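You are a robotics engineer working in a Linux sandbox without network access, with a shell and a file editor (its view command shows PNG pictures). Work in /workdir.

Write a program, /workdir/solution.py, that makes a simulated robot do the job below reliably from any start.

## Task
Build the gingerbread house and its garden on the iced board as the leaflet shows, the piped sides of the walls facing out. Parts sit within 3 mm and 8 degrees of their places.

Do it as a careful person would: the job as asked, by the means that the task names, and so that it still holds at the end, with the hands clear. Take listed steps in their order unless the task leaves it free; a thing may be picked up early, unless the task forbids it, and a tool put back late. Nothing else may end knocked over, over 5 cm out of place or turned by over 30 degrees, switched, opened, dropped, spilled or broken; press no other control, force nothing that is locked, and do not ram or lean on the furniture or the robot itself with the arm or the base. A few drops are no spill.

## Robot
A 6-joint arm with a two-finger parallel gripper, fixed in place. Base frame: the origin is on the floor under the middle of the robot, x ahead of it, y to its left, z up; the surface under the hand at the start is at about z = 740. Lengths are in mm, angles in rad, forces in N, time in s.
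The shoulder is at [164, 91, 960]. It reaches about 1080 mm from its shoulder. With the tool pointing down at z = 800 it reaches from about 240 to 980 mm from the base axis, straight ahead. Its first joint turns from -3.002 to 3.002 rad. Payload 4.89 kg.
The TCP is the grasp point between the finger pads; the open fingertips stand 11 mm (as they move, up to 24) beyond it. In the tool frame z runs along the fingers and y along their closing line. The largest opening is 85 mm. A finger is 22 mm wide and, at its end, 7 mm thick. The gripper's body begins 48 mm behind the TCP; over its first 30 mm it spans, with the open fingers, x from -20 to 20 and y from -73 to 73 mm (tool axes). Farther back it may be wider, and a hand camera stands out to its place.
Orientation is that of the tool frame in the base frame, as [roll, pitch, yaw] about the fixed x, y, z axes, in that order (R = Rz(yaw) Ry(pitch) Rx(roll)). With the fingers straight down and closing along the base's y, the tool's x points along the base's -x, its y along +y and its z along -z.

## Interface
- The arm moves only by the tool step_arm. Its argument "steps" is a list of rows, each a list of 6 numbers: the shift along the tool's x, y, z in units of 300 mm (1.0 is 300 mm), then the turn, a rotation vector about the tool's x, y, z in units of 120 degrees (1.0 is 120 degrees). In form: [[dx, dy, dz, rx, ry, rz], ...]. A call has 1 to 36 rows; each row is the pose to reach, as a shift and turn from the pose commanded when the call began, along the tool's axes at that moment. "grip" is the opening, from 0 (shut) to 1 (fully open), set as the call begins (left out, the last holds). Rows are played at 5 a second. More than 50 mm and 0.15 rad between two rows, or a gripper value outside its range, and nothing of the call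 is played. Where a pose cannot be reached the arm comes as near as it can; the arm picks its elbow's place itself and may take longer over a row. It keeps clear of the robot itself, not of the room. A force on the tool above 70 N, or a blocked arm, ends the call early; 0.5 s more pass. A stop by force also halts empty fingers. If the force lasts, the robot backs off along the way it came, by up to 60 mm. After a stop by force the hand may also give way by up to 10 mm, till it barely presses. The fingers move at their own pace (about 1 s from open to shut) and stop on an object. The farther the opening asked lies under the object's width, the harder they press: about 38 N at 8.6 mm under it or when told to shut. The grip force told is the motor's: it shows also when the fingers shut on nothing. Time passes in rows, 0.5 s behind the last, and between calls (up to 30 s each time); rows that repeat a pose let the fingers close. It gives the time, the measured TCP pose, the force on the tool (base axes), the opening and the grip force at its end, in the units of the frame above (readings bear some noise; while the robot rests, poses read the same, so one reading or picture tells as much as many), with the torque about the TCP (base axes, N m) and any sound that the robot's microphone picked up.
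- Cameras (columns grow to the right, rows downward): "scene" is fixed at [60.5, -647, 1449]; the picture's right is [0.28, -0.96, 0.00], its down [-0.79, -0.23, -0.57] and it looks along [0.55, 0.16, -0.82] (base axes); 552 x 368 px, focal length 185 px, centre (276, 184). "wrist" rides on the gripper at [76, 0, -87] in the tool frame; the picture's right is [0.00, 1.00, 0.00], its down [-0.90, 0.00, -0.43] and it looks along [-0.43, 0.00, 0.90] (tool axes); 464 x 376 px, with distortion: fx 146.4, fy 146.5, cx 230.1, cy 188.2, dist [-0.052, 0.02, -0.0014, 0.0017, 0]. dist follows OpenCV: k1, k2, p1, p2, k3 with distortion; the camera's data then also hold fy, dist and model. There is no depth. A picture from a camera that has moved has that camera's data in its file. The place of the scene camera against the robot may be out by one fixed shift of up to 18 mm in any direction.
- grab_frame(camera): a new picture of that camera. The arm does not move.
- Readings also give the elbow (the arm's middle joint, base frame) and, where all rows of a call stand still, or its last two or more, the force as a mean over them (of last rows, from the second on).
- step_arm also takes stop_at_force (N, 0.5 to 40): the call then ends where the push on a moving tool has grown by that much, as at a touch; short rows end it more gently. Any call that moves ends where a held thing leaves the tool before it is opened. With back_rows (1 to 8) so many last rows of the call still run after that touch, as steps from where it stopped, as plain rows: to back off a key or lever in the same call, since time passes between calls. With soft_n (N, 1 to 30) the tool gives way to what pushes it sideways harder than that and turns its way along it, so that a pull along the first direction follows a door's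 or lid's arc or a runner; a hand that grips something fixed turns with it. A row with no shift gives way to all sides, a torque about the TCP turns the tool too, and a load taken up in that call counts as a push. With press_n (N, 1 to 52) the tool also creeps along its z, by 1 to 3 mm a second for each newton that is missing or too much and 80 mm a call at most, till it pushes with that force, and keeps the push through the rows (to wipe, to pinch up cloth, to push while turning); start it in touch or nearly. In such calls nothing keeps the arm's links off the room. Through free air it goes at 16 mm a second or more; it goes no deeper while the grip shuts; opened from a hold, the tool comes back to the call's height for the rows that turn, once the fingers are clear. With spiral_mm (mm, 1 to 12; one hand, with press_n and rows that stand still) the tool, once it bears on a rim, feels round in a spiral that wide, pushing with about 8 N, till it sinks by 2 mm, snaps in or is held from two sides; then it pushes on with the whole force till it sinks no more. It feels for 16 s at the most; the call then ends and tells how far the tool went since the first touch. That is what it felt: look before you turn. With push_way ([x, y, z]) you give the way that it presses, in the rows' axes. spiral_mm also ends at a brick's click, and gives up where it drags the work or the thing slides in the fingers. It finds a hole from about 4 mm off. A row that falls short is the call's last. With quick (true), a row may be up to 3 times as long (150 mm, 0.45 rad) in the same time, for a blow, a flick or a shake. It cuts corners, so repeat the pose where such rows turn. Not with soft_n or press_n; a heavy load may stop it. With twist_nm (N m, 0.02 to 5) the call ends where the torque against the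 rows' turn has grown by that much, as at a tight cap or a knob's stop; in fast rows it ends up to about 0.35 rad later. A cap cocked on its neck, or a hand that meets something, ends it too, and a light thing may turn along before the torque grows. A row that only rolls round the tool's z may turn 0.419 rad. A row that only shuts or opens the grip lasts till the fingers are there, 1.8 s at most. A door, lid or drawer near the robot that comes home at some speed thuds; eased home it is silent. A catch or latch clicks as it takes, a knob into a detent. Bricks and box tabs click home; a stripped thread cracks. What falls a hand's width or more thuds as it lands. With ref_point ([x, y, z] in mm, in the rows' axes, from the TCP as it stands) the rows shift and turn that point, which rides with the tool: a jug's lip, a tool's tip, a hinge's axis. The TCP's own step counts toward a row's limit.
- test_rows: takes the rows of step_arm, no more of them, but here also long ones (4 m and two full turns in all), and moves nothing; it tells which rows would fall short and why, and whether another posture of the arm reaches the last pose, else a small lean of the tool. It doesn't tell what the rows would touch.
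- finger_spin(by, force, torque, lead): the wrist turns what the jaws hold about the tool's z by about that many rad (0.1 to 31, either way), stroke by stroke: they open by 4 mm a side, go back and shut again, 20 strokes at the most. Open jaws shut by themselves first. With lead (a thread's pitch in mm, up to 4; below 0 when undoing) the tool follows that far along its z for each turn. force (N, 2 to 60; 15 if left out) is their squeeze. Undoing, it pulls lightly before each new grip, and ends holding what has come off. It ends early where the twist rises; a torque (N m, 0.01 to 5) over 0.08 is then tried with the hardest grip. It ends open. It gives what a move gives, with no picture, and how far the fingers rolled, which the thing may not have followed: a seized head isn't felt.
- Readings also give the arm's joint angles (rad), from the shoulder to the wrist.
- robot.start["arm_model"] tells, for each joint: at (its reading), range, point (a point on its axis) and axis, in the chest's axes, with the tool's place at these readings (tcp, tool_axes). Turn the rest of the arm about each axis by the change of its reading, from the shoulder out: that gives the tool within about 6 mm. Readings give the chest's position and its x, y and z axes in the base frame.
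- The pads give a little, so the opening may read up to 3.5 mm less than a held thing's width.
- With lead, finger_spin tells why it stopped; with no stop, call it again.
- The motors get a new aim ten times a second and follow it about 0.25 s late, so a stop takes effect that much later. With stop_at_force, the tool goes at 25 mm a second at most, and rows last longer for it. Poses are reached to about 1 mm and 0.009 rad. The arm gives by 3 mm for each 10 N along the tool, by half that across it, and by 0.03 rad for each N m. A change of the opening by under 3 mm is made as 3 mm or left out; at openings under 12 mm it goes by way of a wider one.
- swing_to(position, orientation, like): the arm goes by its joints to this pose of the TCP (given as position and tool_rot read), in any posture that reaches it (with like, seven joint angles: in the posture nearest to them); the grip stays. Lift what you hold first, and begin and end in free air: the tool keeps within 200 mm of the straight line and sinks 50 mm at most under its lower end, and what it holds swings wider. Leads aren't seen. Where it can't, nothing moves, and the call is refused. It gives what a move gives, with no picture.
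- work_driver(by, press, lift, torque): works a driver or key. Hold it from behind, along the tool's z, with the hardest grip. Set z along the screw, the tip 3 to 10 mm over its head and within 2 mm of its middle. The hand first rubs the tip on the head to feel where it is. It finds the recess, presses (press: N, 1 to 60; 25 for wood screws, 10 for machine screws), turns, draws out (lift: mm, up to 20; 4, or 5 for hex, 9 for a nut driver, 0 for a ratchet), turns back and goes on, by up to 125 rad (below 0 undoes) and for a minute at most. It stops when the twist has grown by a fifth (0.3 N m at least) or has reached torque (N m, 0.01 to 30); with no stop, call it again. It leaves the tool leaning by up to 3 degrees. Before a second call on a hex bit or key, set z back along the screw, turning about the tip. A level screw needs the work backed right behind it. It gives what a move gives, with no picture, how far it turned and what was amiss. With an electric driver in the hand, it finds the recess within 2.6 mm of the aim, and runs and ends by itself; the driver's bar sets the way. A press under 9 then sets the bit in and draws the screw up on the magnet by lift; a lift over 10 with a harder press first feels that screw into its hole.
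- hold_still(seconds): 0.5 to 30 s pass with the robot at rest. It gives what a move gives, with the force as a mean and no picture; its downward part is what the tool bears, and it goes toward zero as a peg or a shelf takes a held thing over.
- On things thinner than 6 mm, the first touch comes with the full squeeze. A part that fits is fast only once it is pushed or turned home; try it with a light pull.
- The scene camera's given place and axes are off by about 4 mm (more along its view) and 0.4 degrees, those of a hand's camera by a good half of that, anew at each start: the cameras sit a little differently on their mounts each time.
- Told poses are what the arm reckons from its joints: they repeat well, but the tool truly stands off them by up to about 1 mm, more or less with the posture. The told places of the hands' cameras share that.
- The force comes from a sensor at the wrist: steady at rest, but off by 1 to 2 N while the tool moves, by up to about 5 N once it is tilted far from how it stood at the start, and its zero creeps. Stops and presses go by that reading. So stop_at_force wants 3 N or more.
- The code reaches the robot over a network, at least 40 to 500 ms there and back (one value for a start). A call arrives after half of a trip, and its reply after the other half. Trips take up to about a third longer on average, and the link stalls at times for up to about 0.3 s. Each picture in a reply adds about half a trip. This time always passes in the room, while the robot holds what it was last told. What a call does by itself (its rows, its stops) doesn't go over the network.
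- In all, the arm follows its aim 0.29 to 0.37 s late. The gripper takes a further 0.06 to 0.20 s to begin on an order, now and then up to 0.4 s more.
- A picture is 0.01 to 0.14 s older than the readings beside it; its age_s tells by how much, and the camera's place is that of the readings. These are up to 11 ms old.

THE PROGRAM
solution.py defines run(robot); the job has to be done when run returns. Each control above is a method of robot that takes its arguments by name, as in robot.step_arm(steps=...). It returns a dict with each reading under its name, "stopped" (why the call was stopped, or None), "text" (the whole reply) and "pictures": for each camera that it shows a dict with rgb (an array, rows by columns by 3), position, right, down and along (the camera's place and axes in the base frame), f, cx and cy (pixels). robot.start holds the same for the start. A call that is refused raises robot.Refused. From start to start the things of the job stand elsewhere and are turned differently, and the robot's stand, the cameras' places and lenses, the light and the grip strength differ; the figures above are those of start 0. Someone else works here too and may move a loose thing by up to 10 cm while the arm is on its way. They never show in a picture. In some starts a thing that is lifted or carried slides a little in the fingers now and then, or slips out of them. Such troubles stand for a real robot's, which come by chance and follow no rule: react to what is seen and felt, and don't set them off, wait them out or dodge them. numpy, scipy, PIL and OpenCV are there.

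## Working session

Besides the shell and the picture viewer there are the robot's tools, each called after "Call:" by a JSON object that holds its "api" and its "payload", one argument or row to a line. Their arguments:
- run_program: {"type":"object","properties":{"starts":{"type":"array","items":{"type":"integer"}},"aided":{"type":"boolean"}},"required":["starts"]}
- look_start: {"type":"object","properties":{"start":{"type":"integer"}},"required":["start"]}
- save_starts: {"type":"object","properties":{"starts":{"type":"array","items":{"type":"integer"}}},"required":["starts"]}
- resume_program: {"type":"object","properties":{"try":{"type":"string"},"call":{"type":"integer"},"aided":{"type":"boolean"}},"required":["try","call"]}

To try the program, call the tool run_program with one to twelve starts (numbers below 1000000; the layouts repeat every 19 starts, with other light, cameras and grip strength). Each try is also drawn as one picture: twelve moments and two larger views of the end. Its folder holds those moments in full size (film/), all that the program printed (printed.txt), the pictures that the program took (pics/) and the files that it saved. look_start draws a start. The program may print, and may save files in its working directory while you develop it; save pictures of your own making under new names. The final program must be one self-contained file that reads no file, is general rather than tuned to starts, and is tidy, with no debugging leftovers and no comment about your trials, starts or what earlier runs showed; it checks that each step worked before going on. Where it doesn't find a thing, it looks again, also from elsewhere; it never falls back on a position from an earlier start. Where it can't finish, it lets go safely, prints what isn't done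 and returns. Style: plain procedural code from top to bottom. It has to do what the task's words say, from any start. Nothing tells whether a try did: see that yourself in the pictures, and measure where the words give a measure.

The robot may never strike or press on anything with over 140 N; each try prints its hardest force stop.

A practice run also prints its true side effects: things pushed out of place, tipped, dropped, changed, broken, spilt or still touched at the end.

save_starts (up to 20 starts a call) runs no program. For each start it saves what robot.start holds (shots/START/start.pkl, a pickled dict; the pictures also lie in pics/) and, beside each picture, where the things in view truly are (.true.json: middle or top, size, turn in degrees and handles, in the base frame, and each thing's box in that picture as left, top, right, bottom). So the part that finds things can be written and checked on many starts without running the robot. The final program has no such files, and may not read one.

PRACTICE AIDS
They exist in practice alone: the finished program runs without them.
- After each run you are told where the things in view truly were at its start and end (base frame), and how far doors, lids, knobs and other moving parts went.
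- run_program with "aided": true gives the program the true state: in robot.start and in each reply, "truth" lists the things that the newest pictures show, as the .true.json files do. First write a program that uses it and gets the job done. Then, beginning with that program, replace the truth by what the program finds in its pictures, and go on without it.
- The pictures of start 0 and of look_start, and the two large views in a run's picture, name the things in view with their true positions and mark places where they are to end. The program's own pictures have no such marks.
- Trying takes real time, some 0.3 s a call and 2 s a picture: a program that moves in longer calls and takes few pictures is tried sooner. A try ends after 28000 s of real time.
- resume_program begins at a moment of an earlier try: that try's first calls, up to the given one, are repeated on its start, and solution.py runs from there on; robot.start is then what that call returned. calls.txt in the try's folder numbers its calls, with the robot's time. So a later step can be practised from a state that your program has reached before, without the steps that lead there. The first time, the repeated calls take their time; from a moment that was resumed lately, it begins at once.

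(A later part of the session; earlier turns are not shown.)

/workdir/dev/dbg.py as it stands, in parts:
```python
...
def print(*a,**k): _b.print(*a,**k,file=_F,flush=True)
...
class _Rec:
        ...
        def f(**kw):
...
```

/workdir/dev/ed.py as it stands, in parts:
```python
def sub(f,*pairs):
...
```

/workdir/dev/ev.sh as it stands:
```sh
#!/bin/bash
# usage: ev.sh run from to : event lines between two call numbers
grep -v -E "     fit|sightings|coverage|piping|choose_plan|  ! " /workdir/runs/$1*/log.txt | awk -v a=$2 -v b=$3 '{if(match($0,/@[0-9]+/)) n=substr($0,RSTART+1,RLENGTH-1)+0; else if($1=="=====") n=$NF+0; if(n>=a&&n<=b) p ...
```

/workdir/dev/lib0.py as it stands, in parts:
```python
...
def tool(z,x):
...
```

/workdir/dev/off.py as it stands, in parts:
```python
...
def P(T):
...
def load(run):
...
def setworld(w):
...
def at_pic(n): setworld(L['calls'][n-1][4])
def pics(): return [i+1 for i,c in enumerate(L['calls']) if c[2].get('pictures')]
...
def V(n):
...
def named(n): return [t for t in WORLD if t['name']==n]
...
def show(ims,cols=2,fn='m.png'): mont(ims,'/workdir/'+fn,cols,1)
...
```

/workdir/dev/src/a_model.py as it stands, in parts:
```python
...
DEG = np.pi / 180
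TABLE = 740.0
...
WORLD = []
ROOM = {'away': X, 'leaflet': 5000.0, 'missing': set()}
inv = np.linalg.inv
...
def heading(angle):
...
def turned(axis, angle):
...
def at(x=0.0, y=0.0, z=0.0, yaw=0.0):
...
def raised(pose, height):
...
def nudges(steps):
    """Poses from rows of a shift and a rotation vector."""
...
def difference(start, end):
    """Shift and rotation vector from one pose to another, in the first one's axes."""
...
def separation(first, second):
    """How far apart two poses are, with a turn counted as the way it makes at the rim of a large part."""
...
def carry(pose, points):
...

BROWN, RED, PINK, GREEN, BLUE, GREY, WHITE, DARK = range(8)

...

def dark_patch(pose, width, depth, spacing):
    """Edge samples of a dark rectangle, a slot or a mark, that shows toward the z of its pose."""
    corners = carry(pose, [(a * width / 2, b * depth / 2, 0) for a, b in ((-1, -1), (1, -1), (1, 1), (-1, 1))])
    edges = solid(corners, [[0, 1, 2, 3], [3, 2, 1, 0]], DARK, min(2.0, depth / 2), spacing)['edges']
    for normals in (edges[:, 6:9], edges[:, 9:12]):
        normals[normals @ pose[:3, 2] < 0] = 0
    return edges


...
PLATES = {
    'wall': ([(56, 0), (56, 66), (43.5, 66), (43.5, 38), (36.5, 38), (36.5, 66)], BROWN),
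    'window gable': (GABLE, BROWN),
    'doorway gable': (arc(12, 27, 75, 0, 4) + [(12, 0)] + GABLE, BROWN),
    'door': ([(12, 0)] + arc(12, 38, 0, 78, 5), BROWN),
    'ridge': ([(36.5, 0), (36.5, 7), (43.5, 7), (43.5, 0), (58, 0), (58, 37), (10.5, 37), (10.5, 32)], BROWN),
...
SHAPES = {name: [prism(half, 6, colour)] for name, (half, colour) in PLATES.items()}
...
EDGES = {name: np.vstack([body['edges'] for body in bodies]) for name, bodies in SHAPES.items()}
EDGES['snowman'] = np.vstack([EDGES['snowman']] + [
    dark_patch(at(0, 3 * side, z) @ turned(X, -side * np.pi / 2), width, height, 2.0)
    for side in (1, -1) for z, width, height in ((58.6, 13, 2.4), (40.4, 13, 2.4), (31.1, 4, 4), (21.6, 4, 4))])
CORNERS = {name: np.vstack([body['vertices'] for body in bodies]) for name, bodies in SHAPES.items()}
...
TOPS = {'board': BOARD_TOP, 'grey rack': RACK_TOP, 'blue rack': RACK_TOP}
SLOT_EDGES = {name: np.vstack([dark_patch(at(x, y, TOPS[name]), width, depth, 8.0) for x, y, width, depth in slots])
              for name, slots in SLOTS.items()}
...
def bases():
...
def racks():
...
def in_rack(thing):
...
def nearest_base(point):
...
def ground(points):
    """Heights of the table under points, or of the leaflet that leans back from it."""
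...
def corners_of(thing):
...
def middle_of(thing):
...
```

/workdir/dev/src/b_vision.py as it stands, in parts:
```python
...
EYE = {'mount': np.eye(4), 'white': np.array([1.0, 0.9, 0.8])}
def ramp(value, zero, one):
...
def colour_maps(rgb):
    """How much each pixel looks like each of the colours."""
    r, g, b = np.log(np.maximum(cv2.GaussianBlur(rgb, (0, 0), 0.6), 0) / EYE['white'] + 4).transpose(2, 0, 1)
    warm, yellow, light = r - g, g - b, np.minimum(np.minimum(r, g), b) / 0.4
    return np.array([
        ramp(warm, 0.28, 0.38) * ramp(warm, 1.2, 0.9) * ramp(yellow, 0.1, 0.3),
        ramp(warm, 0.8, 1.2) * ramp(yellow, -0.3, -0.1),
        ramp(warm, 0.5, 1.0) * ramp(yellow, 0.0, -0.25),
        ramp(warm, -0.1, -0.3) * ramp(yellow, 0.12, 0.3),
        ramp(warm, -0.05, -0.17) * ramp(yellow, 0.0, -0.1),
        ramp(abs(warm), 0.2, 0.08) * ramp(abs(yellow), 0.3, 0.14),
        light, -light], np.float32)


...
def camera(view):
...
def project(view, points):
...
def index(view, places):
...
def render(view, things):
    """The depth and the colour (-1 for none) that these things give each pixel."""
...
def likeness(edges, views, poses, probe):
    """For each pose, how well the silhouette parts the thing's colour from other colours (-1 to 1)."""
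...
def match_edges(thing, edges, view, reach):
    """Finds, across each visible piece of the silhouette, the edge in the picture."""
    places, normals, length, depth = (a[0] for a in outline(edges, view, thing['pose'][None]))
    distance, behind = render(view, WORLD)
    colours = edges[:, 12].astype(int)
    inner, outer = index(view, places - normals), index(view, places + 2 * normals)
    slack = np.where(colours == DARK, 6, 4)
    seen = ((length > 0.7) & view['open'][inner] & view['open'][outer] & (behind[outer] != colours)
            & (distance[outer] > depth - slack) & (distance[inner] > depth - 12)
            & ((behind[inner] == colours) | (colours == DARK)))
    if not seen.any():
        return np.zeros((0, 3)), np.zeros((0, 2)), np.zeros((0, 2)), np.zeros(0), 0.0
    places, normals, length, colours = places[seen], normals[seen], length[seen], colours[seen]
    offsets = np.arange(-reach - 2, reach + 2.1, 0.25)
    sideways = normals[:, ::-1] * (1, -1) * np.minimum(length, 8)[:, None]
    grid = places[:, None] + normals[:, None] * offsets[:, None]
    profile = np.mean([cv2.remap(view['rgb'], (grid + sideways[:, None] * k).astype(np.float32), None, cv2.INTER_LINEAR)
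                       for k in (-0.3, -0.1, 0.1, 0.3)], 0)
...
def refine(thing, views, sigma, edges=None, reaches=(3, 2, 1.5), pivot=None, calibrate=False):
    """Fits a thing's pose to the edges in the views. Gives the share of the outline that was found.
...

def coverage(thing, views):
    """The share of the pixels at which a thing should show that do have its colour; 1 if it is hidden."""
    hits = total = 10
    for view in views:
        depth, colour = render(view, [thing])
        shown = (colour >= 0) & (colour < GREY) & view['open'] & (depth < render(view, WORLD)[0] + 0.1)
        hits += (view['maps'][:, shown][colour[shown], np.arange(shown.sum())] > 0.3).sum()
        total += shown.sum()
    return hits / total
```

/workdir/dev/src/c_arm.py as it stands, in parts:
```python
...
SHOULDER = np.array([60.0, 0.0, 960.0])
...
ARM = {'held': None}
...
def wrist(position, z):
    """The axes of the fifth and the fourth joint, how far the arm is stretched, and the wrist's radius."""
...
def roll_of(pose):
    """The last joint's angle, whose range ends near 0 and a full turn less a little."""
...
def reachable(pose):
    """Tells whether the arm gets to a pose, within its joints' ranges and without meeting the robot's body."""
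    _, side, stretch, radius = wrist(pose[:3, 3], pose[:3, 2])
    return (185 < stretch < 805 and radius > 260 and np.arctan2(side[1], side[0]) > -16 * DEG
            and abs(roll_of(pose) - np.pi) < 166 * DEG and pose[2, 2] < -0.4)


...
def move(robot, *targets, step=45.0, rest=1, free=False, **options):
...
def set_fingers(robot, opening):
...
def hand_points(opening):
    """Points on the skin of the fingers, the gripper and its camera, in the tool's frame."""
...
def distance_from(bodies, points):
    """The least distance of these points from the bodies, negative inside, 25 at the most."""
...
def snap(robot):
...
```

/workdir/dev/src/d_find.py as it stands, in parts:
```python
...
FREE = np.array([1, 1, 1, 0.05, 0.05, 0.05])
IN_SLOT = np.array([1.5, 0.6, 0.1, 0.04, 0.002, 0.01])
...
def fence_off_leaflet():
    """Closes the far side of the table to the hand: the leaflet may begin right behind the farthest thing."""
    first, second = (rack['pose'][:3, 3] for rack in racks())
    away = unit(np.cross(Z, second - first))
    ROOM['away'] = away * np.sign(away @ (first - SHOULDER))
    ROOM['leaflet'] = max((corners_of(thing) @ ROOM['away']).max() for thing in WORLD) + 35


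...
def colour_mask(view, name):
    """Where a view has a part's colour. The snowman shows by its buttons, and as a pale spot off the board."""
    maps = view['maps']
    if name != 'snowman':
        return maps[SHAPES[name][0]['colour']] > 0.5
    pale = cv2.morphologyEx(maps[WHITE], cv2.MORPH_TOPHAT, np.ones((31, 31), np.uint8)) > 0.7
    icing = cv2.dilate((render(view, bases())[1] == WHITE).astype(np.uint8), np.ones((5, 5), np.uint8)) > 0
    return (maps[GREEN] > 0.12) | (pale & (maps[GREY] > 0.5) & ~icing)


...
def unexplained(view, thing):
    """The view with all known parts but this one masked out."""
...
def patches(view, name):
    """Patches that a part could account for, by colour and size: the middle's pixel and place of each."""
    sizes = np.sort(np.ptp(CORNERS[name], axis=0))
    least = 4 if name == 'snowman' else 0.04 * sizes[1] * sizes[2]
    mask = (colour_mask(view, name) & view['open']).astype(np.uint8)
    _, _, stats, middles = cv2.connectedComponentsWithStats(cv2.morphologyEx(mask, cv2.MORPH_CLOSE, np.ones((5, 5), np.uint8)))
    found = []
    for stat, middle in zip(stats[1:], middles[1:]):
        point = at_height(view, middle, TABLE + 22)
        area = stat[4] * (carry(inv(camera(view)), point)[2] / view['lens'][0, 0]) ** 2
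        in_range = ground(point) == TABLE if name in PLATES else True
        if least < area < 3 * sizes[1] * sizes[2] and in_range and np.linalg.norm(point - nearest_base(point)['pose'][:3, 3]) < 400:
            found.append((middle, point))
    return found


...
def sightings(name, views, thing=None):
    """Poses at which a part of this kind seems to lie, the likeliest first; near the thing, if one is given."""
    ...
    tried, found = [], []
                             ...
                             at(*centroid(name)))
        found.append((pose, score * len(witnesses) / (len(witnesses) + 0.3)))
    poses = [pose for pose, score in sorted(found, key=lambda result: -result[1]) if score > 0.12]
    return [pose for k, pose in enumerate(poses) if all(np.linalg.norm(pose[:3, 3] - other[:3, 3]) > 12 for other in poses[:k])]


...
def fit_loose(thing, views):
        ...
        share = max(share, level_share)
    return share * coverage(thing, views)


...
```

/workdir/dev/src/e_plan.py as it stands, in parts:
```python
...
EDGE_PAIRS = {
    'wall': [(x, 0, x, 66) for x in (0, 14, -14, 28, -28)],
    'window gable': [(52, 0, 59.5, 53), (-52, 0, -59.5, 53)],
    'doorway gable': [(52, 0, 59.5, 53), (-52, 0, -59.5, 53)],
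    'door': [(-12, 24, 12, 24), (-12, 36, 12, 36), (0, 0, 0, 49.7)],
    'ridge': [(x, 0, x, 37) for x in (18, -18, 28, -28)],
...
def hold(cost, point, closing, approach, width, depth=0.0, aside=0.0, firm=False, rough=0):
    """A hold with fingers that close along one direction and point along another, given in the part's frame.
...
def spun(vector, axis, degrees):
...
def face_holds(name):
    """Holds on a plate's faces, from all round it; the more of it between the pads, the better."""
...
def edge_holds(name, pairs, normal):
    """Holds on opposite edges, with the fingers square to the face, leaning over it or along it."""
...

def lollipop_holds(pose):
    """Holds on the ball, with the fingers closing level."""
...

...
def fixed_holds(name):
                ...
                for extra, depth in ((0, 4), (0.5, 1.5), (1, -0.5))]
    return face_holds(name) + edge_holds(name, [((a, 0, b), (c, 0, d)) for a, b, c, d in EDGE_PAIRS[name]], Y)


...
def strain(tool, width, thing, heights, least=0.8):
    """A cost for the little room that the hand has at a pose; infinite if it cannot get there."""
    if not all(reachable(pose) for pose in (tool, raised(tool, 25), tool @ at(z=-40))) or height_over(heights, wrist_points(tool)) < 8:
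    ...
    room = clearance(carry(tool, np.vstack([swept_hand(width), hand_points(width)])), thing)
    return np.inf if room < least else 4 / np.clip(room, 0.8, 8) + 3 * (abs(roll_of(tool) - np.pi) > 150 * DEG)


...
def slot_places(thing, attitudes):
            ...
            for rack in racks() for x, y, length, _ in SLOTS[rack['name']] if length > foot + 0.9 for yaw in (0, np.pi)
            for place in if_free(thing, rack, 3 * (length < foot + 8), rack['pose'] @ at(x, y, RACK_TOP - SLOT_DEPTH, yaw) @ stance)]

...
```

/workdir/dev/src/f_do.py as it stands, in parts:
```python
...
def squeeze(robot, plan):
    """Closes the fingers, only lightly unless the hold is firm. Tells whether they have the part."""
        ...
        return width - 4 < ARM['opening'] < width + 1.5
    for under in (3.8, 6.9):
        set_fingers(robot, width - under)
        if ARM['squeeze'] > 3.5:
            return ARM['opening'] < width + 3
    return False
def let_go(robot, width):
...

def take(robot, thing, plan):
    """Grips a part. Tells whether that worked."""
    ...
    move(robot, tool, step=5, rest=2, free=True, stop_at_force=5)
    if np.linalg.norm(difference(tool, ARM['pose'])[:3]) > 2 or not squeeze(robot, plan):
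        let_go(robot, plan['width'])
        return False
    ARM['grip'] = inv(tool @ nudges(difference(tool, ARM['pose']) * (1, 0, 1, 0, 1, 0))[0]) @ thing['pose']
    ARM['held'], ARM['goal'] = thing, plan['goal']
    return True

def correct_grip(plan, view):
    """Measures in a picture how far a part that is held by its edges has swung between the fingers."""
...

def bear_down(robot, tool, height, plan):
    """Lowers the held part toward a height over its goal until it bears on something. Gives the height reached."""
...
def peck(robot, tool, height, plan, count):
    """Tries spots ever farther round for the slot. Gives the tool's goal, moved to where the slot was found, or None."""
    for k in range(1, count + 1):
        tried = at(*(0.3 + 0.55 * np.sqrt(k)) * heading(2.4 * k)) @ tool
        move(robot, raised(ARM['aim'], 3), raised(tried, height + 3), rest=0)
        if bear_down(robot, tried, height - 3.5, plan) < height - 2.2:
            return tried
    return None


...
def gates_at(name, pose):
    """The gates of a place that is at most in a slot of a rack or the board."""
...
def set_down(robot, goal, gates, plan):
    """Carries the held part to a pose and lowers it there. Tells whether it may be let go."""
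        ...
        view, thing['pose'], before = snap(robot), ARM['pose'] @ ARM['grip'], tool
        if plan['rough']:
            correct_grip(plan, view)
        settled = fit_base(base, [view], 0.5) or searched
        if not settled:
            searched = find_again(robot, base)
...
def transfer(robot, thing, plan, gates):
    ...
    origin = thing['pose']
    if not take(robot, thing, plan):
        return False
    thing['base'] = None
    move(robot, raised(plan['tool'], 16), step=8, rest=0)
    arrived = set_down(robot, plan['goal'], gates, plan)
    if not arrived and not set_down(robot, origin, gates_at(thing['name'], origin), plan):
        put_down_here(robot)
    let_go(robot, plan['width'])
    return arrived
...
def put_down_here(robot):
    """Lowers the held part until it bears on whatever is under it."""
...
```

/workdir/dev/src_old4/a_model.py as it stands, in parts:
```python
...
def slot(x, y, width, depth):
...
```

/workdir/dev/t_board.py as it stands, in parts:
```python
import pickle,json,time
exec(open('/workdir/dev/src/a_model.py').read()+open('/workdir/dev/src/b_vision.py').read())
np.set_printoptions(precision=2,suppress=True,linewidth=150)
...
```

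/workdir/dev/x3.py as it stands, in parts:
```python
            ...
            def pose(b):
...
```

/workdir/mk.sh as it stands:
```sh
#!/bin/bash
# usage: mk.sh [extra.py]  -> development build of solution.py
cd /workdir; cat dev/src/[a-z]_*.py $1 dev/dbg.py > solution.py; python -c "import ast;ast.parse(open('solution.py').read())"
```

```bash
cd /workdir && grep -E "HOLD|Error|line " runs/038*/log.txt | cut -c1-120; python - <<'E'
exec(open('dev/off.py').read())
out=pickle.load(open(glob.glob('runs/038*/reach.pkl')[0],'rb'))
import collections
rows=[]
for T,txt in out:
    o,side,st,rad=wrist(T[:3,3],T[:3,2]); w1=T[:3,3]-242*T[:3,2]-SHOULDER-134*side-100*o
    rows.append((np.hypot(*w1[:2]),w1[2],np.degrees(np.arctan2(w1[1],w1[0])),rad,'body' in txt,'short' in txt))
print(collections.Counter(t[:60] for _,t in out).most_common(3))
r=np.array(rows); print(r[:,4].sum(),r[:,5].sum())
for z0 in range(-160,100,30):
    k=(r[:,1]>=z0)&(r[:,1]<z0+30); print(z0,'bad',sorted((int(a),int(b)) for a,b in r[k&(r[:,4]>0)][:,[0,2]])[-5:],'ok',sorted((int(a),int(b)) for a,b in r[k&(r[:,4]==0)][:,[0,2]])[:4])
E
```

```text
HOLD [-2.6  0.   0. ] [24.    0.   73.05] inf True
HOLD grip 77.7 75.1 7.0
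HOLD up 74.8 6.7
HOLD turned 74.8 6.4
HOLD waited 74.8 6.3
HOLD swing [ 0.6  -0.36 -1.68]
HOLD [18.2  0.   0. ] [40.   0.  59.8] 3.762060979004011 True
HOLD grip 63.6 60.9 7.9
HOLD up 60.9 7.3
HOLD turned 60.9 7.9
HOLD waited 60.9 7.4
HOLD swing [-3.07  0.67 -1.28]
HOLD [52.  0.  0.] [59.5  0.  53. ] 3.943500403463518 True
HOLD grip 53.5 50.7 12.0
HOLD up 50.7 11.3
HOLD turned 50.7 11.5
HOLD waited 50.7 11.2
HOLD swing [-4.92  0.96 -2.94]
HOLD [-2.6  0.   0. ] [24.    0.   73.05] 3.7562818119293464 True
HOLD grip 77.7 74.1 13.2
HOLD up 73.4 12.8
HOLD turned 73.4 12.7
HOLD waited 73.4 12.3
HOLD swing [ 2.75 -0.08  0.85]
[('every row is in reach', 205), ('would fall short: row 12, 13, 14, 15, 16 (row 12: joint 6 at', 5), ('would fall short: row 16 (row 16: the arm would meet the rob', 4)]
6.0 15.0
-160 bad [] ok [(256, -41)]
-130 bad [(168, -84), (176, -43), (218, -83), (231, -90), (246, -89)] ok [(256, -52)]
-100 bad [(177, -78)] ok [(199, -77), (202, -67), (212, -11), (219, -69)]
-70 bad [] ok [(174, -49), (179, -52), (184, -68), (185, -44)]
-40 bad [] ok [(194, -80), (196, -30), (198, -87), (198, -77)]
-10 bad [] ok [(189, -21), (199, -82), (201, -81), (203, -98)]
20 bad [] ok [(182, -54), (184, -36), (193, -29), (202, -60)]
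50 bad [] ok [(206, -57), (207, -51), (211, -69), (224, -104)]
80 bad [] ok [(200, -99), (209, -53), (212, -42), (255, -41)]
```

```bash
cd /workdir && python - <<'E'
exec(open('dev/off.py').read())
ims=[]
def chroma(v):
    r,g,b=np.log(np.maximum(cv2.GaussianBlur(v['rgb'],(0,0),0.6),0)/EYE['white']+4).transpose(2,0,1); return (r-g).astype(np.float32)
def panel(v,pt):
    w=chroma(v); t=cv2.morphologyEx(w,cv2.MORPH_TOPHAT,np.ones((7,7),np.uint8)); u=cv2.morphologyEx(w,cv2.MORPH_BLACKHAT,np.ones((7,7),np.uint8))
    px=project(v,np.array(pt,float)).round().astype(int); s=np.s_[max(0,px[1]-50):px[1]+50,max(0,px[0]-65):px[0]+65]; k=np.s_[px[1]-6:px[1]+6,px[0]-12:px[0]+12]
    print(v['n'],'warm',w[k].min().round(2),np.median(w[k]).round(2),w[k].max().round(2),'noise',w[px[1]-40:px[1]-25,px[0]+20:px[0]+35].std().round(3))
    im=np.clip(np.dstack([t,u,0*t])*1500,0,255).astype(np.uint8)
    return [cv2.resize(x,(390,300),interpolation=cv2.INTER_NEAREST) for x in (np.clip(v['rgb'],0,255).astype(np.uint8)[s],im[s])]
load('037_start266'); ims+=panel(V(679),(388,-564,766))
for r in ('033_start249','033_start247','033_start256'):
    load(r); n=[f for f in L['fits'] if f['name']=='wall'][0]; setworld(n['world']); s=named('snowman')[0]
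    c=[p for p in pics() if p<45]; vs=[V(p) for p in c]; vs=[v for v in vs if v['open'][index(v,project(v,middle_of(s)))] and 70<project(v,middle_of(s))[0]<390 and project(v,middle_of(s))[1]>50]
    v=min(vs,key=lambda v:abs(np.linalg.norm(camera(v)[:3,3]-middle_of(s))-270)+100*(abs(carry(inv(s['pose']),camera(v)[:3,3])[1])<120)); ims+=panel(v,middle_of(s))
show(ims,4)
E
```

```text
679 warm -0.1 0.01 0.15 noise 0.002
4 warm -0.05 0.0 0.23 noise 0.027
27 warm -0.11 0.0 0.21 noise 0.08
8 warm -0.06 0.01 0.3 noise 0.207
```

View /workdir/m.png

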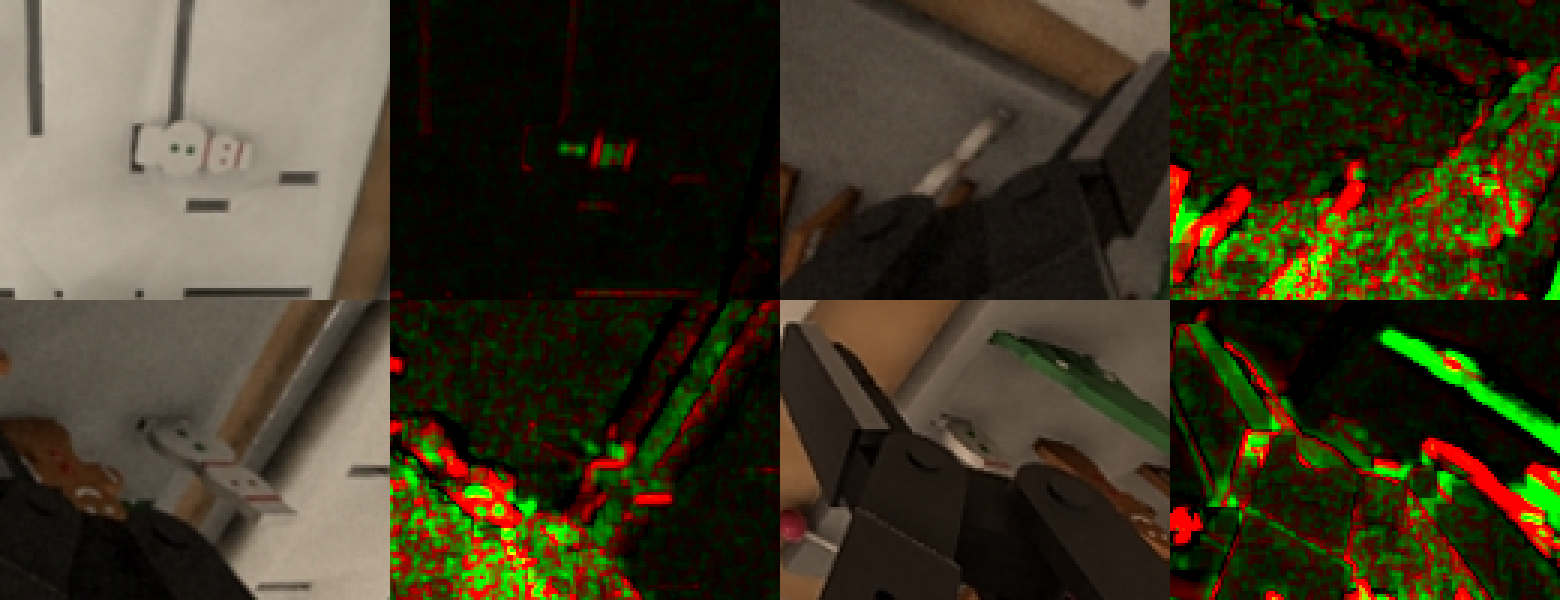

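```bash
cd /workdir && python - <<'E'
exec(open('dev/ed.py').read())
sub('a_model.py',
"BROWN, RED, PINK, GREEN, BLUE, GREY, WHITE, DARK = range(8)","# The colours of the things, then those of slots and marks.\nBROWN, RED, PINK, GREEN, BLUE, GREY, WHITE, DARK, REDDISH, GREENISH = range(10)",
'''def dark_patch(pose, width, depth, spacing):
    """Edge samples of a dark rectangle,''','''def patch(pose, width, depth, colour, spacing):
    """Edge samples of a rectangle,''',
"[3, 2, 1, 0]], DARK, min(","[3, 2, 1, 0]], colour, min(",
'''    dark_patch(at(0, 3 * side, z) @ turned(X, -side * np.pi / 2), width, height, 2.0)
    for side in (1, -1) for z, width, height in ((58.6, 13, 2.4), (40.4, 13, 2.4), (31.1, 4, 4), (21.6, 4, 4))])''',
'''    patch(at(0, 3 * side, z) @ turned(X, -side * np.pi / 2), *mark, 2.0) for side in (1, -1)
    for z, *mark in ((58.6, 13, 2.4, REDDISH), (40.4, 13, 2.4, REDDISH), (31.1, 4, 4, GREENISH), (21.6, 4, 4, GREENISH))])''',
"dark_patch(at(x, y, TOPS[name]), width, depth, 8.0)","patch(at(x, y, TOPS[name]), width, depth, DARK, 8.0)",
"'missing': set()}","'front': -5000.0, 'missing': set(), 'failures': []}")
sub('b_vision.py',"light, -light], np.float32)","light, -light, warm / 0.15, -warm / 0.1], np.float32)",
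"np.where(colours == DARK, 6, 4)","np.where(colours >= DARK, 6, 4)","| (colours == DARK)))","| (colours >= DARK)))",
'''def coverage(thing, views):''','''def marks_shown(pose, views):
    """How clearly both the red and the green marks of the snowman show at a pose (0 to 1)."""
    edges = EDGES['snowman']
    return max(0, min(likeness(edges[edges[:, 12] == colour], views, pose[None], 2.5)[0] for colour in (REDDISH, GREENISH)))


def coverage(thing, views):''')
sub('c_arm.py',
'''    _, side, stretch, radius = wrist(pose[:3, 3], pose[:3, 2])
    return (185 < stretch < 805''','''    out, side, stretch, radius = wrist(pose[:3, 3], pose[:3, 2])
    low = pose[2, 3] - 242 * pose[2, 2] - 100 * out[2] < SHOULDER[2] - 85
    return ((280 if low else 185) < stretch < 805''')
sub('d_find.py',
'''    ROOM['leaflet'] = max(''','''    ROOM['front'] = min((corners_of(base) @ ROOM['away']).min() for base in bases()) - 80
    ROOM['leaflet'] = max(''',
"Closes the far side of the table to the hand: the leaflet may begin right behind the farthest thing.","Marks off the table: the leaflet may begin right behind the farthest thing, the edge is a little before the racks.",
'''The snowman shows by its buttons, and as a pale spot off the board."""''','''The snowman shows as a pale spot, on the icing by its red marks."""''',
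'''    pale = cv2.morphologyEx(maps[WHITE], cv2.MORPH_TOPHAT, np.ones((31, 31), np.uint8)) > 0.7
    icing = cv2.dilate((render(view, bases())[1] == WHITE).astype(np.uint8), np.ones((5, 5), np.uint8)) > 0
    return (maps[GREEN] > 0.12) | (pale & (maps[GREY] > 0.5) & ~icing)
''','''    pale, red = (cv2.morphologyEx(maps[colour], cv2.MORPH_TOPHAT, np.ones((size, size), np.uint8))
                 for colour, size in ((WHITE, 31), (REDDISH, 7)))
    icing = cv2.blur(np.float32(render(view, bases())[1] == WHITE), (5, 5))
    return (red > 0.5) & (icing > 0.99) | (pale > 0.7) & (maps[GREY] > 0.5) & (icing < 0.01)
''',
"in_range = ground(point) == TABLE if name in PLATES else True","in_range = point @ ROOM['away'] > ROOM['front'] and (name not in PLATES or ground(point) == TABLE)",
'''        found.append((pose, score * len(witnesses) / (len(witnesses) + 0.3)))
''','''        if name == 'snowman':
            score = min(score + 0.1, 2 * marks_shown(pose, witnesses))
        found.append((pose, score * len(witnesses) / (len(witnesses) + 0.3)))
''',
'''    return share * coverage(thing, views)
''','''    return share * (ramp(marks_shown(thing['pose'], views), 0.1, 0.3) if thing['name'] == 'snowman' else coverage(thing, views))
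''')
sub('e_plan.py',
'''def lollipop_holds(pose):''','''def wedge_holds():
    """Holds on a gable near its middle, with the fingers' edges on its foot and on a slope."""
    found = []
    for x, side, inward in ((x, side, inward) for x in (24, 32, 40) for side in (1, -1) for inward in (Y, -Y)):
        width = (47.3 + (55 - x) * np.tan(40 * DEG)) / np.cos(20 * DEG)
        closing = spun(Z, Y, 20 * side)
        point = x * side * X + (width * closing[2]) * Z - width / 2 * closing
        found.append(hold(x / 12, point, closing, inward, width, 1.8, 11 * side * inward[1], rough=1))
    return found


def lollipop_holds(pose):''',
'''    return face_holds(name) + edge_holds(name, [((a, 0, b), (c, 0, d)) for a, b, c, d in EDGE_PAIRS[name]], Y)
''','''    pairs = [((a, 0, b), (c, 0, d)) for a, b, c, d in EDGE_PAIRS[name]]
    return face_holds(name) + edge_holds(name, pairs, Y) + (wedge_holds() if 'gable' in name else [])
''',
'''    """A cost for the little room that the hand has at a pose; infinite if it cannot get there."""''','''    """A cost for the little room that the hand has at a pose, and for failures there; infinite if it cannot get there."""''',
'''    return np.inf if room < least else 4 / np.clip(room, 0.8, 8) + 3 * (abs(roll_of(tool) - np.pi) > 150 * DEG)
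''','''    if room < least:
        return np.inf
    failures = sum(separation(tool, failed) < 12 for failed in ROOM['failures'])
    return 4 / np.clip(room, 0.8, 8) + 3 * (abs(roll_of(tool) - np.pi) > 150 * DEG) + 4 * failures
''',
"3 * (length < foot + 8)","6 * (length < foot + 8)")
sub('f_do.py',
'''    for under in (3.8, 6.9):
        set_fingers(robot, width - under)
        if ARM['squeeze'] > 3.5:
''','''    for under, enough in ((5, 8), (8.1, 5)) if plan['rough'] else ((3.8, 3.5), (6.9, 3.5)):
        set_fingers(robot, width - under)
        if ARM['squeeze'] > enough:
''',
'''    if np.linalg.norm(difference(tool, ARM['pose'])[:3]) > 2 or not squeeze(robot, plan):
        let_go(robot, plan['width'])
        return False
    ARM['grip'] = inv(tool @ nudges(difference(tool, ARM['pose']) * (1, 0, 1, 0, 1, 0))[0]) @ thing['pose']
''','''    arrived = np.linalg.norm(difference(tool, ARM['pose'])[:3]) < 2
    if arrived and plan['rough']:
        ARM['bias'] = inv(seen_pose(thing, thing['pose'], plan['pinch'], snap(robot), 0)) @ thing['pose']
    if not arrived or not squeeze(robot, plan):
        let_go(robot, plan['width'])
        return False
    ARM['grip'] = inv(tool @ nudges(difference(tool, ARM['pose']) * (1, 0, 1, 0, 1, 0))[0]) @ thing['pose']
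''',
'''        if plan['rough']:
            correct_grip(plan, view)
''','''        if plan['rough']:
            seen = seen_pose(thing, ARM['pose'] @ ARM['grip'] @ inv(ARM['bias']), plan['pinch'], view, 90)
            ARM['grip'] = inv(ARM['pose']) @ seen @ ARM['bias']
''',
'''    """Tries spots ever farther round for the slot. Gives the tool's goal, moved to where the slot was found, or None."""
    for k in range(1, count + 1):
        tried = at(*(0.3 + 0.55 * np.sqrt(k)) * heading(2.4 * k)) @ tool
        move(robot, raised(ARM['aim'], 3), raised(tried, height + 3), rest=0)
        if bear_down(robot, tried, height - 3.5, plan) < height - 2.2:
            return tried
    return None
''','''    """Tries spots ever farther off for the slot. Gives the tool's goal, moved to where the slot was found, or None."""
    spots = [(0.3 + 0.55 * np.sqrt(k)) * heading(2.4 * k) for k in range(1, count + 1)]
    if plan['rough']:
        spots = [nearest_base(tool[:3, 3])['pose'][:3, :3] @ (0.4 * np.sin(k), 0.3 * (k + 1) * (-1) ** k, 0) for k in range(1, 19)]
    for spot in spots:
        tried = at(*spot) @ tool
        move(robot, raised(ARM['aim'], 3), raised(tried, height + 3), rest=0)
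        reached = bear_down(robot, tried, height - 3.5, plan)
        if reached < height - 2.2:
            return tried
        height += (reached - height) / 3
    return None
''',
'''    if not take(robot, thing, plan):
        return False
    thing['base'] = None
''','''    if not take(robot, thing, plan):
        ROOM['failures'].append(plan['tool'])
        return False
    thing['base'] = None
''',
'''    if not arrived and not set_down(robot, origin, gates_at(thing['name'], origin), plan):
        put_down_here(robot)
''','''    if not arrived:
        ROOM['failures'].append(plan['goal'] @ plan['hand'])
        if not set_down(robot, origin, gates_at(thing['name'], origin), plan):
            put_down_here(robot)
''')
s=open('dev/src/f_do.py').read()
a=s.index('def correct_grip('); b=s.index('def bear_down(')
s=s[:a]+s[b:]
s=s.replace('def take(','''def seen_pose(thing, pose, pinch, view, swing):
    """The pose at which a view shows a part between the fingers, where it may have swung by up to so many degrees.

    So near the camera the result is off by a steady amount, which a view before the grip tells.
    """
    angles = np.arange(-swing, swing + 1, 6)
    swings = np.array([pose @ pinch @ turned(Y, angle * DEG) @ inv(pinch) for angle in angles])
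    scores = likeness(EDGES[thing['name']], [view], swings, 3) - abs(angles) / 700 + 0.05 * (angles == 0)
    before, thing['pose'] = thing['pose'], swings[scores.argmax()]
    share = refine(thing, [view], np.array([2, 1, 2, 0.03, 0.2, 0.03]), reaches=(4, 3, 2, 1.5, 1.5), pivot=pinch)
    seen, thing['pose'] = thing['pose'], before
    return seen if share > 0.25 else pose


def take(''')
open('dev/src/f_do.py','w').write(s)
E
cat > dev/t_snow2.py <<'E'
exec(open('dev/off.py').read())
print([round(min(distance_from(SHAPES['window gable'],carry(h['hand'],hand_points(h['width']))),9),1) for h in wedge_holds()])
load('037_start266'); at_pic(679); vs=[V(677),V(679)]
t0=time.time(); g=sightings('snowman',vs); print([P(p) for p in g],[round(marks_shown(p,vs),2) for p in g],time.time()-t0,[len(patches(unexplained(v,None),'snowman')) for v in vs])
for r in sorted(glob.glob('runs/03[36]*')):
    load(r[5:]); out=[]
    for f in L['fits']:
        if f['name']=='snowman' and len(f['views'])==2 and f['share']>0.1 and len(out)<3:
            setworld(f['world']); t=named('snowman')[0]; t['pose']=f['before']; vs=[V(n) for n in f['views']]
            s=refine(t,vs,IN_SLOT,pivot=at()) if in_rack(t) else refine(t,vs,FREE*(1.5,1.5,1.5,.6,.3,.4))
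            out.append('%s %.2f>%.2f m%.2f d%.1f'%(t['base'] and t['base']['name'][:2],f['share'],s,marks_shown(t['pose'],vs),separation(t['pose'],f['pose'])))
    print(r[5:],out)
E
python dev/t_snow2.py
```

```text
[np.float64(-0.2), np.float64(-0.2), np.float64(-0.2), np.float64(-0.2), np.float64(-0.2), np.float64(-0.2), np.float64(-0.2), np.float64(-0.2), np.float64(-0.2), np.float64(-0.2), np.float64(-0.2), np.float64(-0.2)]
['(413.5,-544.3,753.8 yaw 126.5 tilt 78.9)'] [np.float64(0.45)] 11.043772459030151 [17, 16]
033_start247 ['gr 0.48>0.45 m0.29 d0.1', 'bo 0.86>0.87 m0.75 d0.0']
033_start249 ['gr 0.41>0.43 m0.24 d0.3', 'None 0.23>0.17 m0.02 d22.9', 'None 0.22>0.16 m0.00 d15.8']
033_start251 ['gr 0.52>0.54 m0.36 d0.2', 'bo 0.88>0.89 m0.80 d0.0']
033_start253 ['gr 0.44>0.46 m0.26 d0.1', 'bo 0.89>0.89 m0.82 d0.0']
033_start254 ['gr 0.42>0.39 m0.27 d0.3', 'bo 0.64>0.67 m0.61 d1.5']
033_start256 ['gr 0.43>0.51 m0.31 d0.5', 'bo 0.80>0.82 m0.73 d0.1']
033_start257 ['gr 0.33>0.36 m0.31 d0.1', 'bo 0.66>0.61 m0.53 d1.0']
033_start260 ['gr 0.41>0.40 m0.32 d0.1', 'bo 0.82>0.84 m0.79 d0.1']
036_start266 ['gr 0.54>0.55 m0.37 d0.2', 'bo 0.73>0.74 m0.80 d0.0']
036_start267 ['gr 0.45>0.43 m0.38 d0.3', 'bo 0.81>0.83 m0.75 d0.1']
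036_start269 ['gr 0.43>0.42 m0.34 d0.2', 'bo 0.87>0.88 m0.81 d0.0']
036_start271 ['gr 0.55>0.53 m0.32 d0.1', 'bo 0.73>0.75 m0.61 d0.4']
036_start274 ['gr 0.46>0.44 m0.37 d0.3', 'bo 0.85>0.87 m0.81 d0.1']
036_start277 ['gr 0.43>0.42 m0.23 d0.2', 'bo 0.77>0.82 m0.76 d0.1']
```

```bash
cd /workdir && sed -i 's/KINDS=.*/KINDS=[2,11,0,13,18,7,9,14]/' dev/x_flat.py && ./mk.sh dev/x_flat.py && python -m pyflakes solution.py 2>/dev/null | head; python -c "import ast;ast.parse(open('solution.py').read())"
```

```text
(no output)
```

Call:
{"api": "run_program", "payload": {
  "starts": [267,274],
  "aided": true
}}

```text
start 267: the program ran to its end; ended at 958 s after 409 calls; force stops 0; side effects: none; picture: runs/039_start267/film.png
truly, at the start (base frame, mm): iced board middle [469.0, -504.0, 750.0], turned -135.0 degrees; biscuit door middle [597.0, -323.0, 769.0], turned -139.0 degrees; ridge biscuit middle [117.0, -701.0, 762.0], turned -139.0 degrees; biscuit chimney middle [527.0, -285.0, 771.0], turned -87.0 degrees; iced snowman middle [266.0, -636.0, 775.0], turned -139.0 degrees; biscuit wall middle [750.0, -263.0, 777.0], turned -139.0 degrees; doorway gable middle [786.0, -311.0, 789.0], turned -139.0 degrees; roof biscuit middle [680.0, -130.0, 764.0], turned 160.0 degrees; forked tree half middle [684.0, -400.0, 779.0], turned -139.0 degrees; pointed tree half middle [645.0, -355.0, 784.0], turned -139.0 degrees; gingerbread man middle [646.0, -281.0, 778.0], turned -139.0 degrees; biscuit fence middle [721.0, -215.0, 763.0], turned -139.0 degrees; pink lollipop middle [471.0, -234.0, 746.0], turned 170.0 degrees; biscuit wall middle [186.0, -780.0, 777.0], turned -139.0 degrees; window gable middle [229.0, -822.0, 789.0],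 turned -139.0 degrees; roof biscuit middle [64.0, -650.0, 764.0], turned -161.0 degrees
truly, at the end (base frame, mm): iced board middle [469.0, -504.0, 750.0], turned -135.0 degrees; biscuit door middle [597.0, -323.0, 769.0], turned -139.0 degrees; ridge biscuit middle [117.0, -701.0, 762.0], turned -139.0 degrees; biscuit chimney middle [527.0, -285.0, 771.0], turned -87.0 degrees; iced snowman middle [266.0, -636.0, 775.0], turned -139.0 degrees; roof biscuit middle [680.0, -130.0, 764.0], turned 160.0 degrees; forked tree half middle [684.0, -400.0, 779.0], turned -139.0 degrees; pointed tree half middle [645.0, -355.0, 784.0], turned -139.0 degrees; pink lollipop middle [471.0, -234.0, 746.0], turned 170.0 degrees; biscuit wall middle [186.0, -780.0, 777.0], turned -139.0 degrees; window gable middle [229.0, -822.0, 789.0], turned 41.0 degrees; roof biscuit middle [64.0, -650.0, 764.0], turned -161.0 degrees; forked tree half middle [333.0, -736.0, 780.0], turned -139.0 degrees; pointed tree half middle [311.0, -711.0, 772.0], turned -139.0 degrees; gingerbread man middle [217.0, -679.0, 778.0], turned -139.0 degrees; biscuit fence middle [142.0, -745.0, 763.0], turned -139.0 degrees
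DROP-wind seek-wind det-wind det-wind det-wind det-wind det-wind OK-wind DROP-poin seek-poin det-poin det-poin det-poin det-poin miss-poin det-poin miss-poin det-poin det-poin det-poin miss-poin det-poin miss-poin FAIL-poin | Not in place: wall, wall, window gable, doorway gable, door, roof, roof, ridge, chimney, forked tree
calls 409 real 1310 cpu 251

start 274: the program ran to its end; ended at 1840 s after 678 calls; force stops 0; side effects: none; picture: runs/039_start274/film.png
truly, at the start (base frame, mm): iced board middle [439.0, -403.0, 750.0], turned -138.0 degrees; biscuit door middle [566.0, -185.0, 769.0], turned -142.0 degrees; ridge biscuit middle [80.0, -594.0, 762.0], turned -137.0 degrees; biscuit chimney middle [683.0, -308.0, 751.0], turned -64.0 degrees; iced snowman middle [227.0, -525.0, 775.0], turned -137.0 degrees; biscuit wall middle [722.0, -133.0, 777.0], turned -142.0 degrees; doorway gable middle [755.0, -183.0, 789.0], turned -142.0 degrees; roof biscuit middle [585.0, -38.0, 764.0], turned 176.0 degrees; forked tree half middle [649.0, -266.0, 779.0], turned -142.0 degrees; pointed tree half middle [612.0, -219.0, 784.0], turned -142.0 degrees; gingerbread man middle [617.0, -145.0, 778.0], turned -142.0 degrees; biscuit fence middle [695.0, -83.0, 763.0], turned -142.0 degrees; pink lollipop middle [510.0, -90.0, 769.0], turned -142.0 degrees; biscuit wall middle [151.0, -671.0, 777.0], turned -137.0 degrees; window gable middle [196.0, -711.0, 789.0], turned -137.0 degrees; roof biscuit middle [57.0, -516.0, 764.0], turned 55.0 degrees
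truly, at the end (base frame, mm): iced board middle [439.0, -403.0, 750.0], turned -138.0 degrees; biscuit door middle [566.0, -185.0, 769.0], turned -142.0 degrees; ridge biscuit middle [80.0, -594.0, 762.0], turned -137.0 degrees; biscuit chimney middle [683.0, -308.0, 751.0], turned -64.0 degrees; iced snowman middle [227.0, -525.0, 775.0], turned 43.0 degrees; biscuit wall middle [722.0, -133.0, 777.0], turned -142.0 degrees; doorway gable middle [755.0, -183.0, 789.0], turned -142.0 degrees; roof biscuit middle [585.0, -38.0, 764.0], turned 176.0 degrees; forked tree half middle [649.0, -266.0, 779.0], turned -142.0 degrees; pointed tree half middle [612.0, -219.0, 784.0], turned -142.0 degrees; gingerbread man middle [617.0, -145.0, 778.0], turned -142.0 degrees; biscuit fence middle [695.0, -83.0, 763.0], turned -142.0 degrees; biscuit wall middle [152.0, -671.0, 777.0], turned 43.0 degrees; window gable middle [196.0, -712.0, 789.0], turned 43.0 degrees; roof biscuit middle [57.0, -516.0, 764.0], turned 55.0 degrees; forked tree half middle [295.0, -619.0, 779.0], turned -137.0 degrees
wind OK-wind DROP-poin seek-poin det-poin det-poin nopeck-poin det-poin OK-poin DROP-wall seek-wall det-wall det-wall det-wall det-wall OK-wall DROP-snow seek-snow det-snow det-snow OK-snow DROP-fenc seek-fenc det-fenc det-fenc det-fenc det-fenc det-fenc det-fenc det-fenc det-fenc det-fenc FAIL-fenc | Not in place: wall, wall, window gable, doorway gable, door, roof, roof, ridge, chimney, forked tree
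calls 678 real 2411 cpu 447
```

```bash
cd /workdir; for d in runs/039*; do tail -1 $d/log.txt | cut -c1-900; done
```

```text
EVENTS DROP-wind seek-wind det-wind det-wind det-wind det-wind det-wind OK-wind DROP-poin seek-poin det-poin det-poin det-poin det-poin miss-poin det-poin miss-poin det-poin det-poin det-poin miss-poin det-poin miss-poin FAIL-poin
EVENTS DROP-wind seek-wind det-wind det-wind det-wind miss-wind det-wind OK-wind DROP-poin seek-poin det-poin det-poin nopeck-poin det-poin OK-poin DROP-wall seek-wall det-wall det-wall det-wall det-wall OK-wall DROP-snow seek-snow det-snow det-snow OK-snow DROP-fenc seek-fenc det-fenc det-fenc det-fenc det-fenc det-fenc det-fenc det-fenc det-fenc det-fenc FAIL-fenc
```

```bash
cd /workdir && f(){ dev/ev.sh $1 $2 $3 200 | grep -v "seek@" | sed 's/tool (\([^)]*\)\/\([0-9]*\)) /L\2 /; s/examine@\([0-9]*\): [a-z ]*(/ex\1 (/; s/ cost//; s/ force//; s/ xy.*//; s/ None//' | awk '/plan@|=====/{printf "\n"} {printf "%s",$0}'; echo; }; f 039_start267 60 420; f 039_start274 60 700
```

```text
 ex71 (492,-460,763 -46/90)
 plan@71 9.0 w 64 L180 goal (582,-144,757 130/90) [] take@77: 60 12  sink@84: -0.3 ex94 (583,-143,758 132/88)
 plan@94 17 w 54 L134 goal (199,-846,794 -138/74) [10] take@100: 50 11  sink@110: 3.7 ex120 (216,-864,757 119/90)
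 plan@120 8.3 w 64 L180 goal (581,-144,757 -48/90) [] take@126: 60 11  sink@134: -0.7 ex144 (582,-144,757 -47/88)
 plan@144 17 w 54 L134 goal (199,-845,794 41/74) [10] take@150: 50 13  sink@156: -0.8 ex167 (196,-848,795 -136/73)
 plan@167 12 w 6 L136 goal (229,-820,744 41/0.0) [10] take@171: 5.6 21  sink@177: -0.1 ex189 (228,-821,744 40/0.3) grey rack
===== pointed tree 189 take@197: 5.6 19  DROP-poin (440,-508,843 -28/140) ex214 (451,-492,763 146/90)
 plan@214 9.8 w 35 L180 goal (193,-559,757 -49/90) [] take@219: 34 10  sink@228: 0.4 ex238 (192,-559,757 131/90)
 plan@238 17 w 35 L128 goal (289,-687,744 41/0.0) [10] take@243: 34 10  sink@251: 4.9 ex261 (288,-683,756 41/61)
 plan@261 20 w 35 L156 goal (289,-685,744 41/0.0) [10] take@266: 34 11  sink@278: 4.9 ex288 (288,-684,754 -139/59)
 plan@288 7.8 w 35 L149 goal (192,-558,757 -48/90) [] take@297: miss-poin  ex306 (288,-684,755 40/62)
 plan@306 8.3 w 35 L152 goal (192,-558,757 131/90) [] take@314: miss-poin  ex322 (288,-684,752 40/58)
 plan@322 10 w 35 L176 goal (192,-558,757 131/90) [] take@327: 34 10  sink@335: 0.4 ex347 (192,-561,757 -48/90)
 plan@347 19 w 35 L128 goal (291,-688,744 -139/0.0) [10] take@352: 34 11  sink@364: 4.0 ex374 (286,-682,758 -139/66)
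 plan@374 9.2 w 47 L156 goal (192,-558,757 -48/90) [] take@383: miss-poin  ex392 (286,-684,757 41/64)
 plan@392 11 w 47 L154 goal (192,-558,757 131/90) [] take@400: miss-poin  ex408 (288,-684,754 40/60)Not in place: wall, wall, window gable, doorway gable, door, roof, roof, ridge, chimney, forked tree, forked tree, pointed tree, pointed tree, snowman, man, man, lollipop, lollipop, fence, fenceEVENTS DROP-wind seek-wind det-wind det-wind det-wind det-wind det-wind OK-wind DROP-poin seek-poin det-poin det-poin det-poin det-poin miss-poin det-poin miss-poin det-poin det-poin det-poin miss-poi
 ex67 (421,-370,763 143/90)
 plan@67 11 w 64 L180 goal (656,69,757 -51/90) [] take@73: 60 12  sink@80: 0.3 ex91 (657,69,757 -50/90)
 plan@91 18 w 54 L128 goal (224,-684,794 -137/74) [10] take@97: 50 11  sink@105: 8.4 peck@121: ok [ 1.54 -2.25]  sink@122: -0.5 ex132 (222,-687,795 -136/73)
 plan@132 11 w 6 L136 goal (195,-711,744 -137/0.0) [10] take@136: miss-wind  ex144 (222,-687,795 -136/73)
 plan@144 12 w 6 L151 goal (195,-711,744 -137/0.0) [10] take@148: 5.5 20  sink@153: 1.0 ex164 (195,-711,744 42/0.1) grey rack
===== pointed tree 164 take@172: 5.5 20  DROP-poin (491,-402,842 -92/139) ex188 (471,-406,763 -95/90)
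 plan@188 9.9 w 35 L180 goal (654,17,757 -51/90) [] take@193: 34 9.6  sink@200: -1.6 ex211 (653,17,757 -52/90)
 plan@211 19 w 35 L128 goal (253,-575,744 -137/0.0) [10] take@216: 34 9.5  sink@224: 6.8 peck@260: nopeck-poin  sink@267: -0.4 ex278 (656,18,757 -51/90)
 plan@278 22 w 35 L128 goal (252,-575,744 43/0.0) [10] take@283: 34 8.8  sink@289: -0.1 ex300 (253,-575,744 43/0.3) grey rack
===== wall 300 take@308: 6.1 20  DROP-wall (392,-404,832 79/140) ex324 (415,-409,763 79/90)
 plan@324 10 w 66 L180 goal (462,-93,757 -141/90) [] take@329: 65 8.6  sink@334: -1.1 ex344 (453,-100,770 -141/90)
 plan@344 9.0 w 66 L156 goal (127,-693,800 146/90) [10] take@349: 65 8.3  sink@354: -0.1 ex364 (126,-693,800 -109/90)
 plan@364 13 w 6 L134 goal (150,-671,744 42/0.0) [10] take@368: 6.1 20  sink@377: 0.0 ex387 (127,-693,801 -139/90)
 plan@387 14 w 6 L134 goal (151,-670,744 -137/0.0) [10] take@391: 6.1 20  sink@396: -0.1 ex408 (151,-671,744 42/0.2) grey rack
===== snowman 408 take@416: 5.5 20  DROP-snow (382,-391,830 60/140) ex432 (401,-402,763 -166/90)
 plan@432 9.0 w 20 L179 goal (644,21,757 -142/90) [] take@437: 19 8.1  sink@442: -0.5 ex452 (645,21,756 -141/88)
 plan@452 18 w 20 L129 goal (226,-525,744 42/0.0) [10] take@458: 18 12  sink@463: -0.9 ex473 (227,-524,743 43/0.2) grey rack
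===== fence 473 take@481: 6.1 20  DROP-fenc (457,-352,820 159/139) ex497 (447,-369,763 157/90)
 plan@497 10 w 38 L180 goal (639,55,757 128/90) [] take@502: 37 10  sink@507: -0.9 ex517 (639,54,757 127/90)
 plan@517 6.0 w 38 L180 goal (639,54,757 127/90) [] take@522: 37 10  sink@527: -0.5 ex537 (638,55,757 127/90)
 plan@537 6.0 w 38 L180 goal (639,54,757 128/90) [] take@542: 37 10  sink@547: -0.5 ex557 (638,55,757 -51/90)
 plan@557 6.0 w 38 L180 goal (639,54,757 -52/90) [] take@562: 37 10  sink@567: -0.6 ex577 (638,55,757 -52/90)
 plan@577 6.0 w 38 L180 goal (638,54,757 -52/90) [] take@582: 37 10  sink@587: -0.0 ex597 (638,55,757 -52/90)
 plan@597 6.0 w 38 L180 goal (638,54,757 -52/90) [] take@602: 37 10  sink@607: -0.4 ex617 (638,54,757 127/90)
 plan@617 6.0 w 38 L180 goal (638,54,757 128/90) [] take@622: 37 10  sink@627: -0.7 ex637 (638,55,757 128/90)
 plan@637 6.0 w 38 L180 goal (638,54,757 127/90) [] take@642: 37 10  sink@647: -0.2 ex657 (638,54,757 127/90)
 plan@657 6.0 w 38 L180 goal (638,54,757 127/90) [] take@662: 37 10  sink@667: -0.2 ex677 (639,55,757 -52/90)Not in place: wall, wall, window gable, doorway gable, door, roof, roof, ridge, chimney, forked tree, forked tree, pointed tree, pointed tree, snowman, man, man, lollipop, lollipop, fence, fenceEVENTS DROP-wind seek-wind det-wind det-wind det-wind miss-wind det-wind OK-wind DROP-poin seek-poin det-poin det-poin nopeck-poin det-poin OK-poin DROP-wall seek-wall det-wall det-wall det-wall det-w
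```

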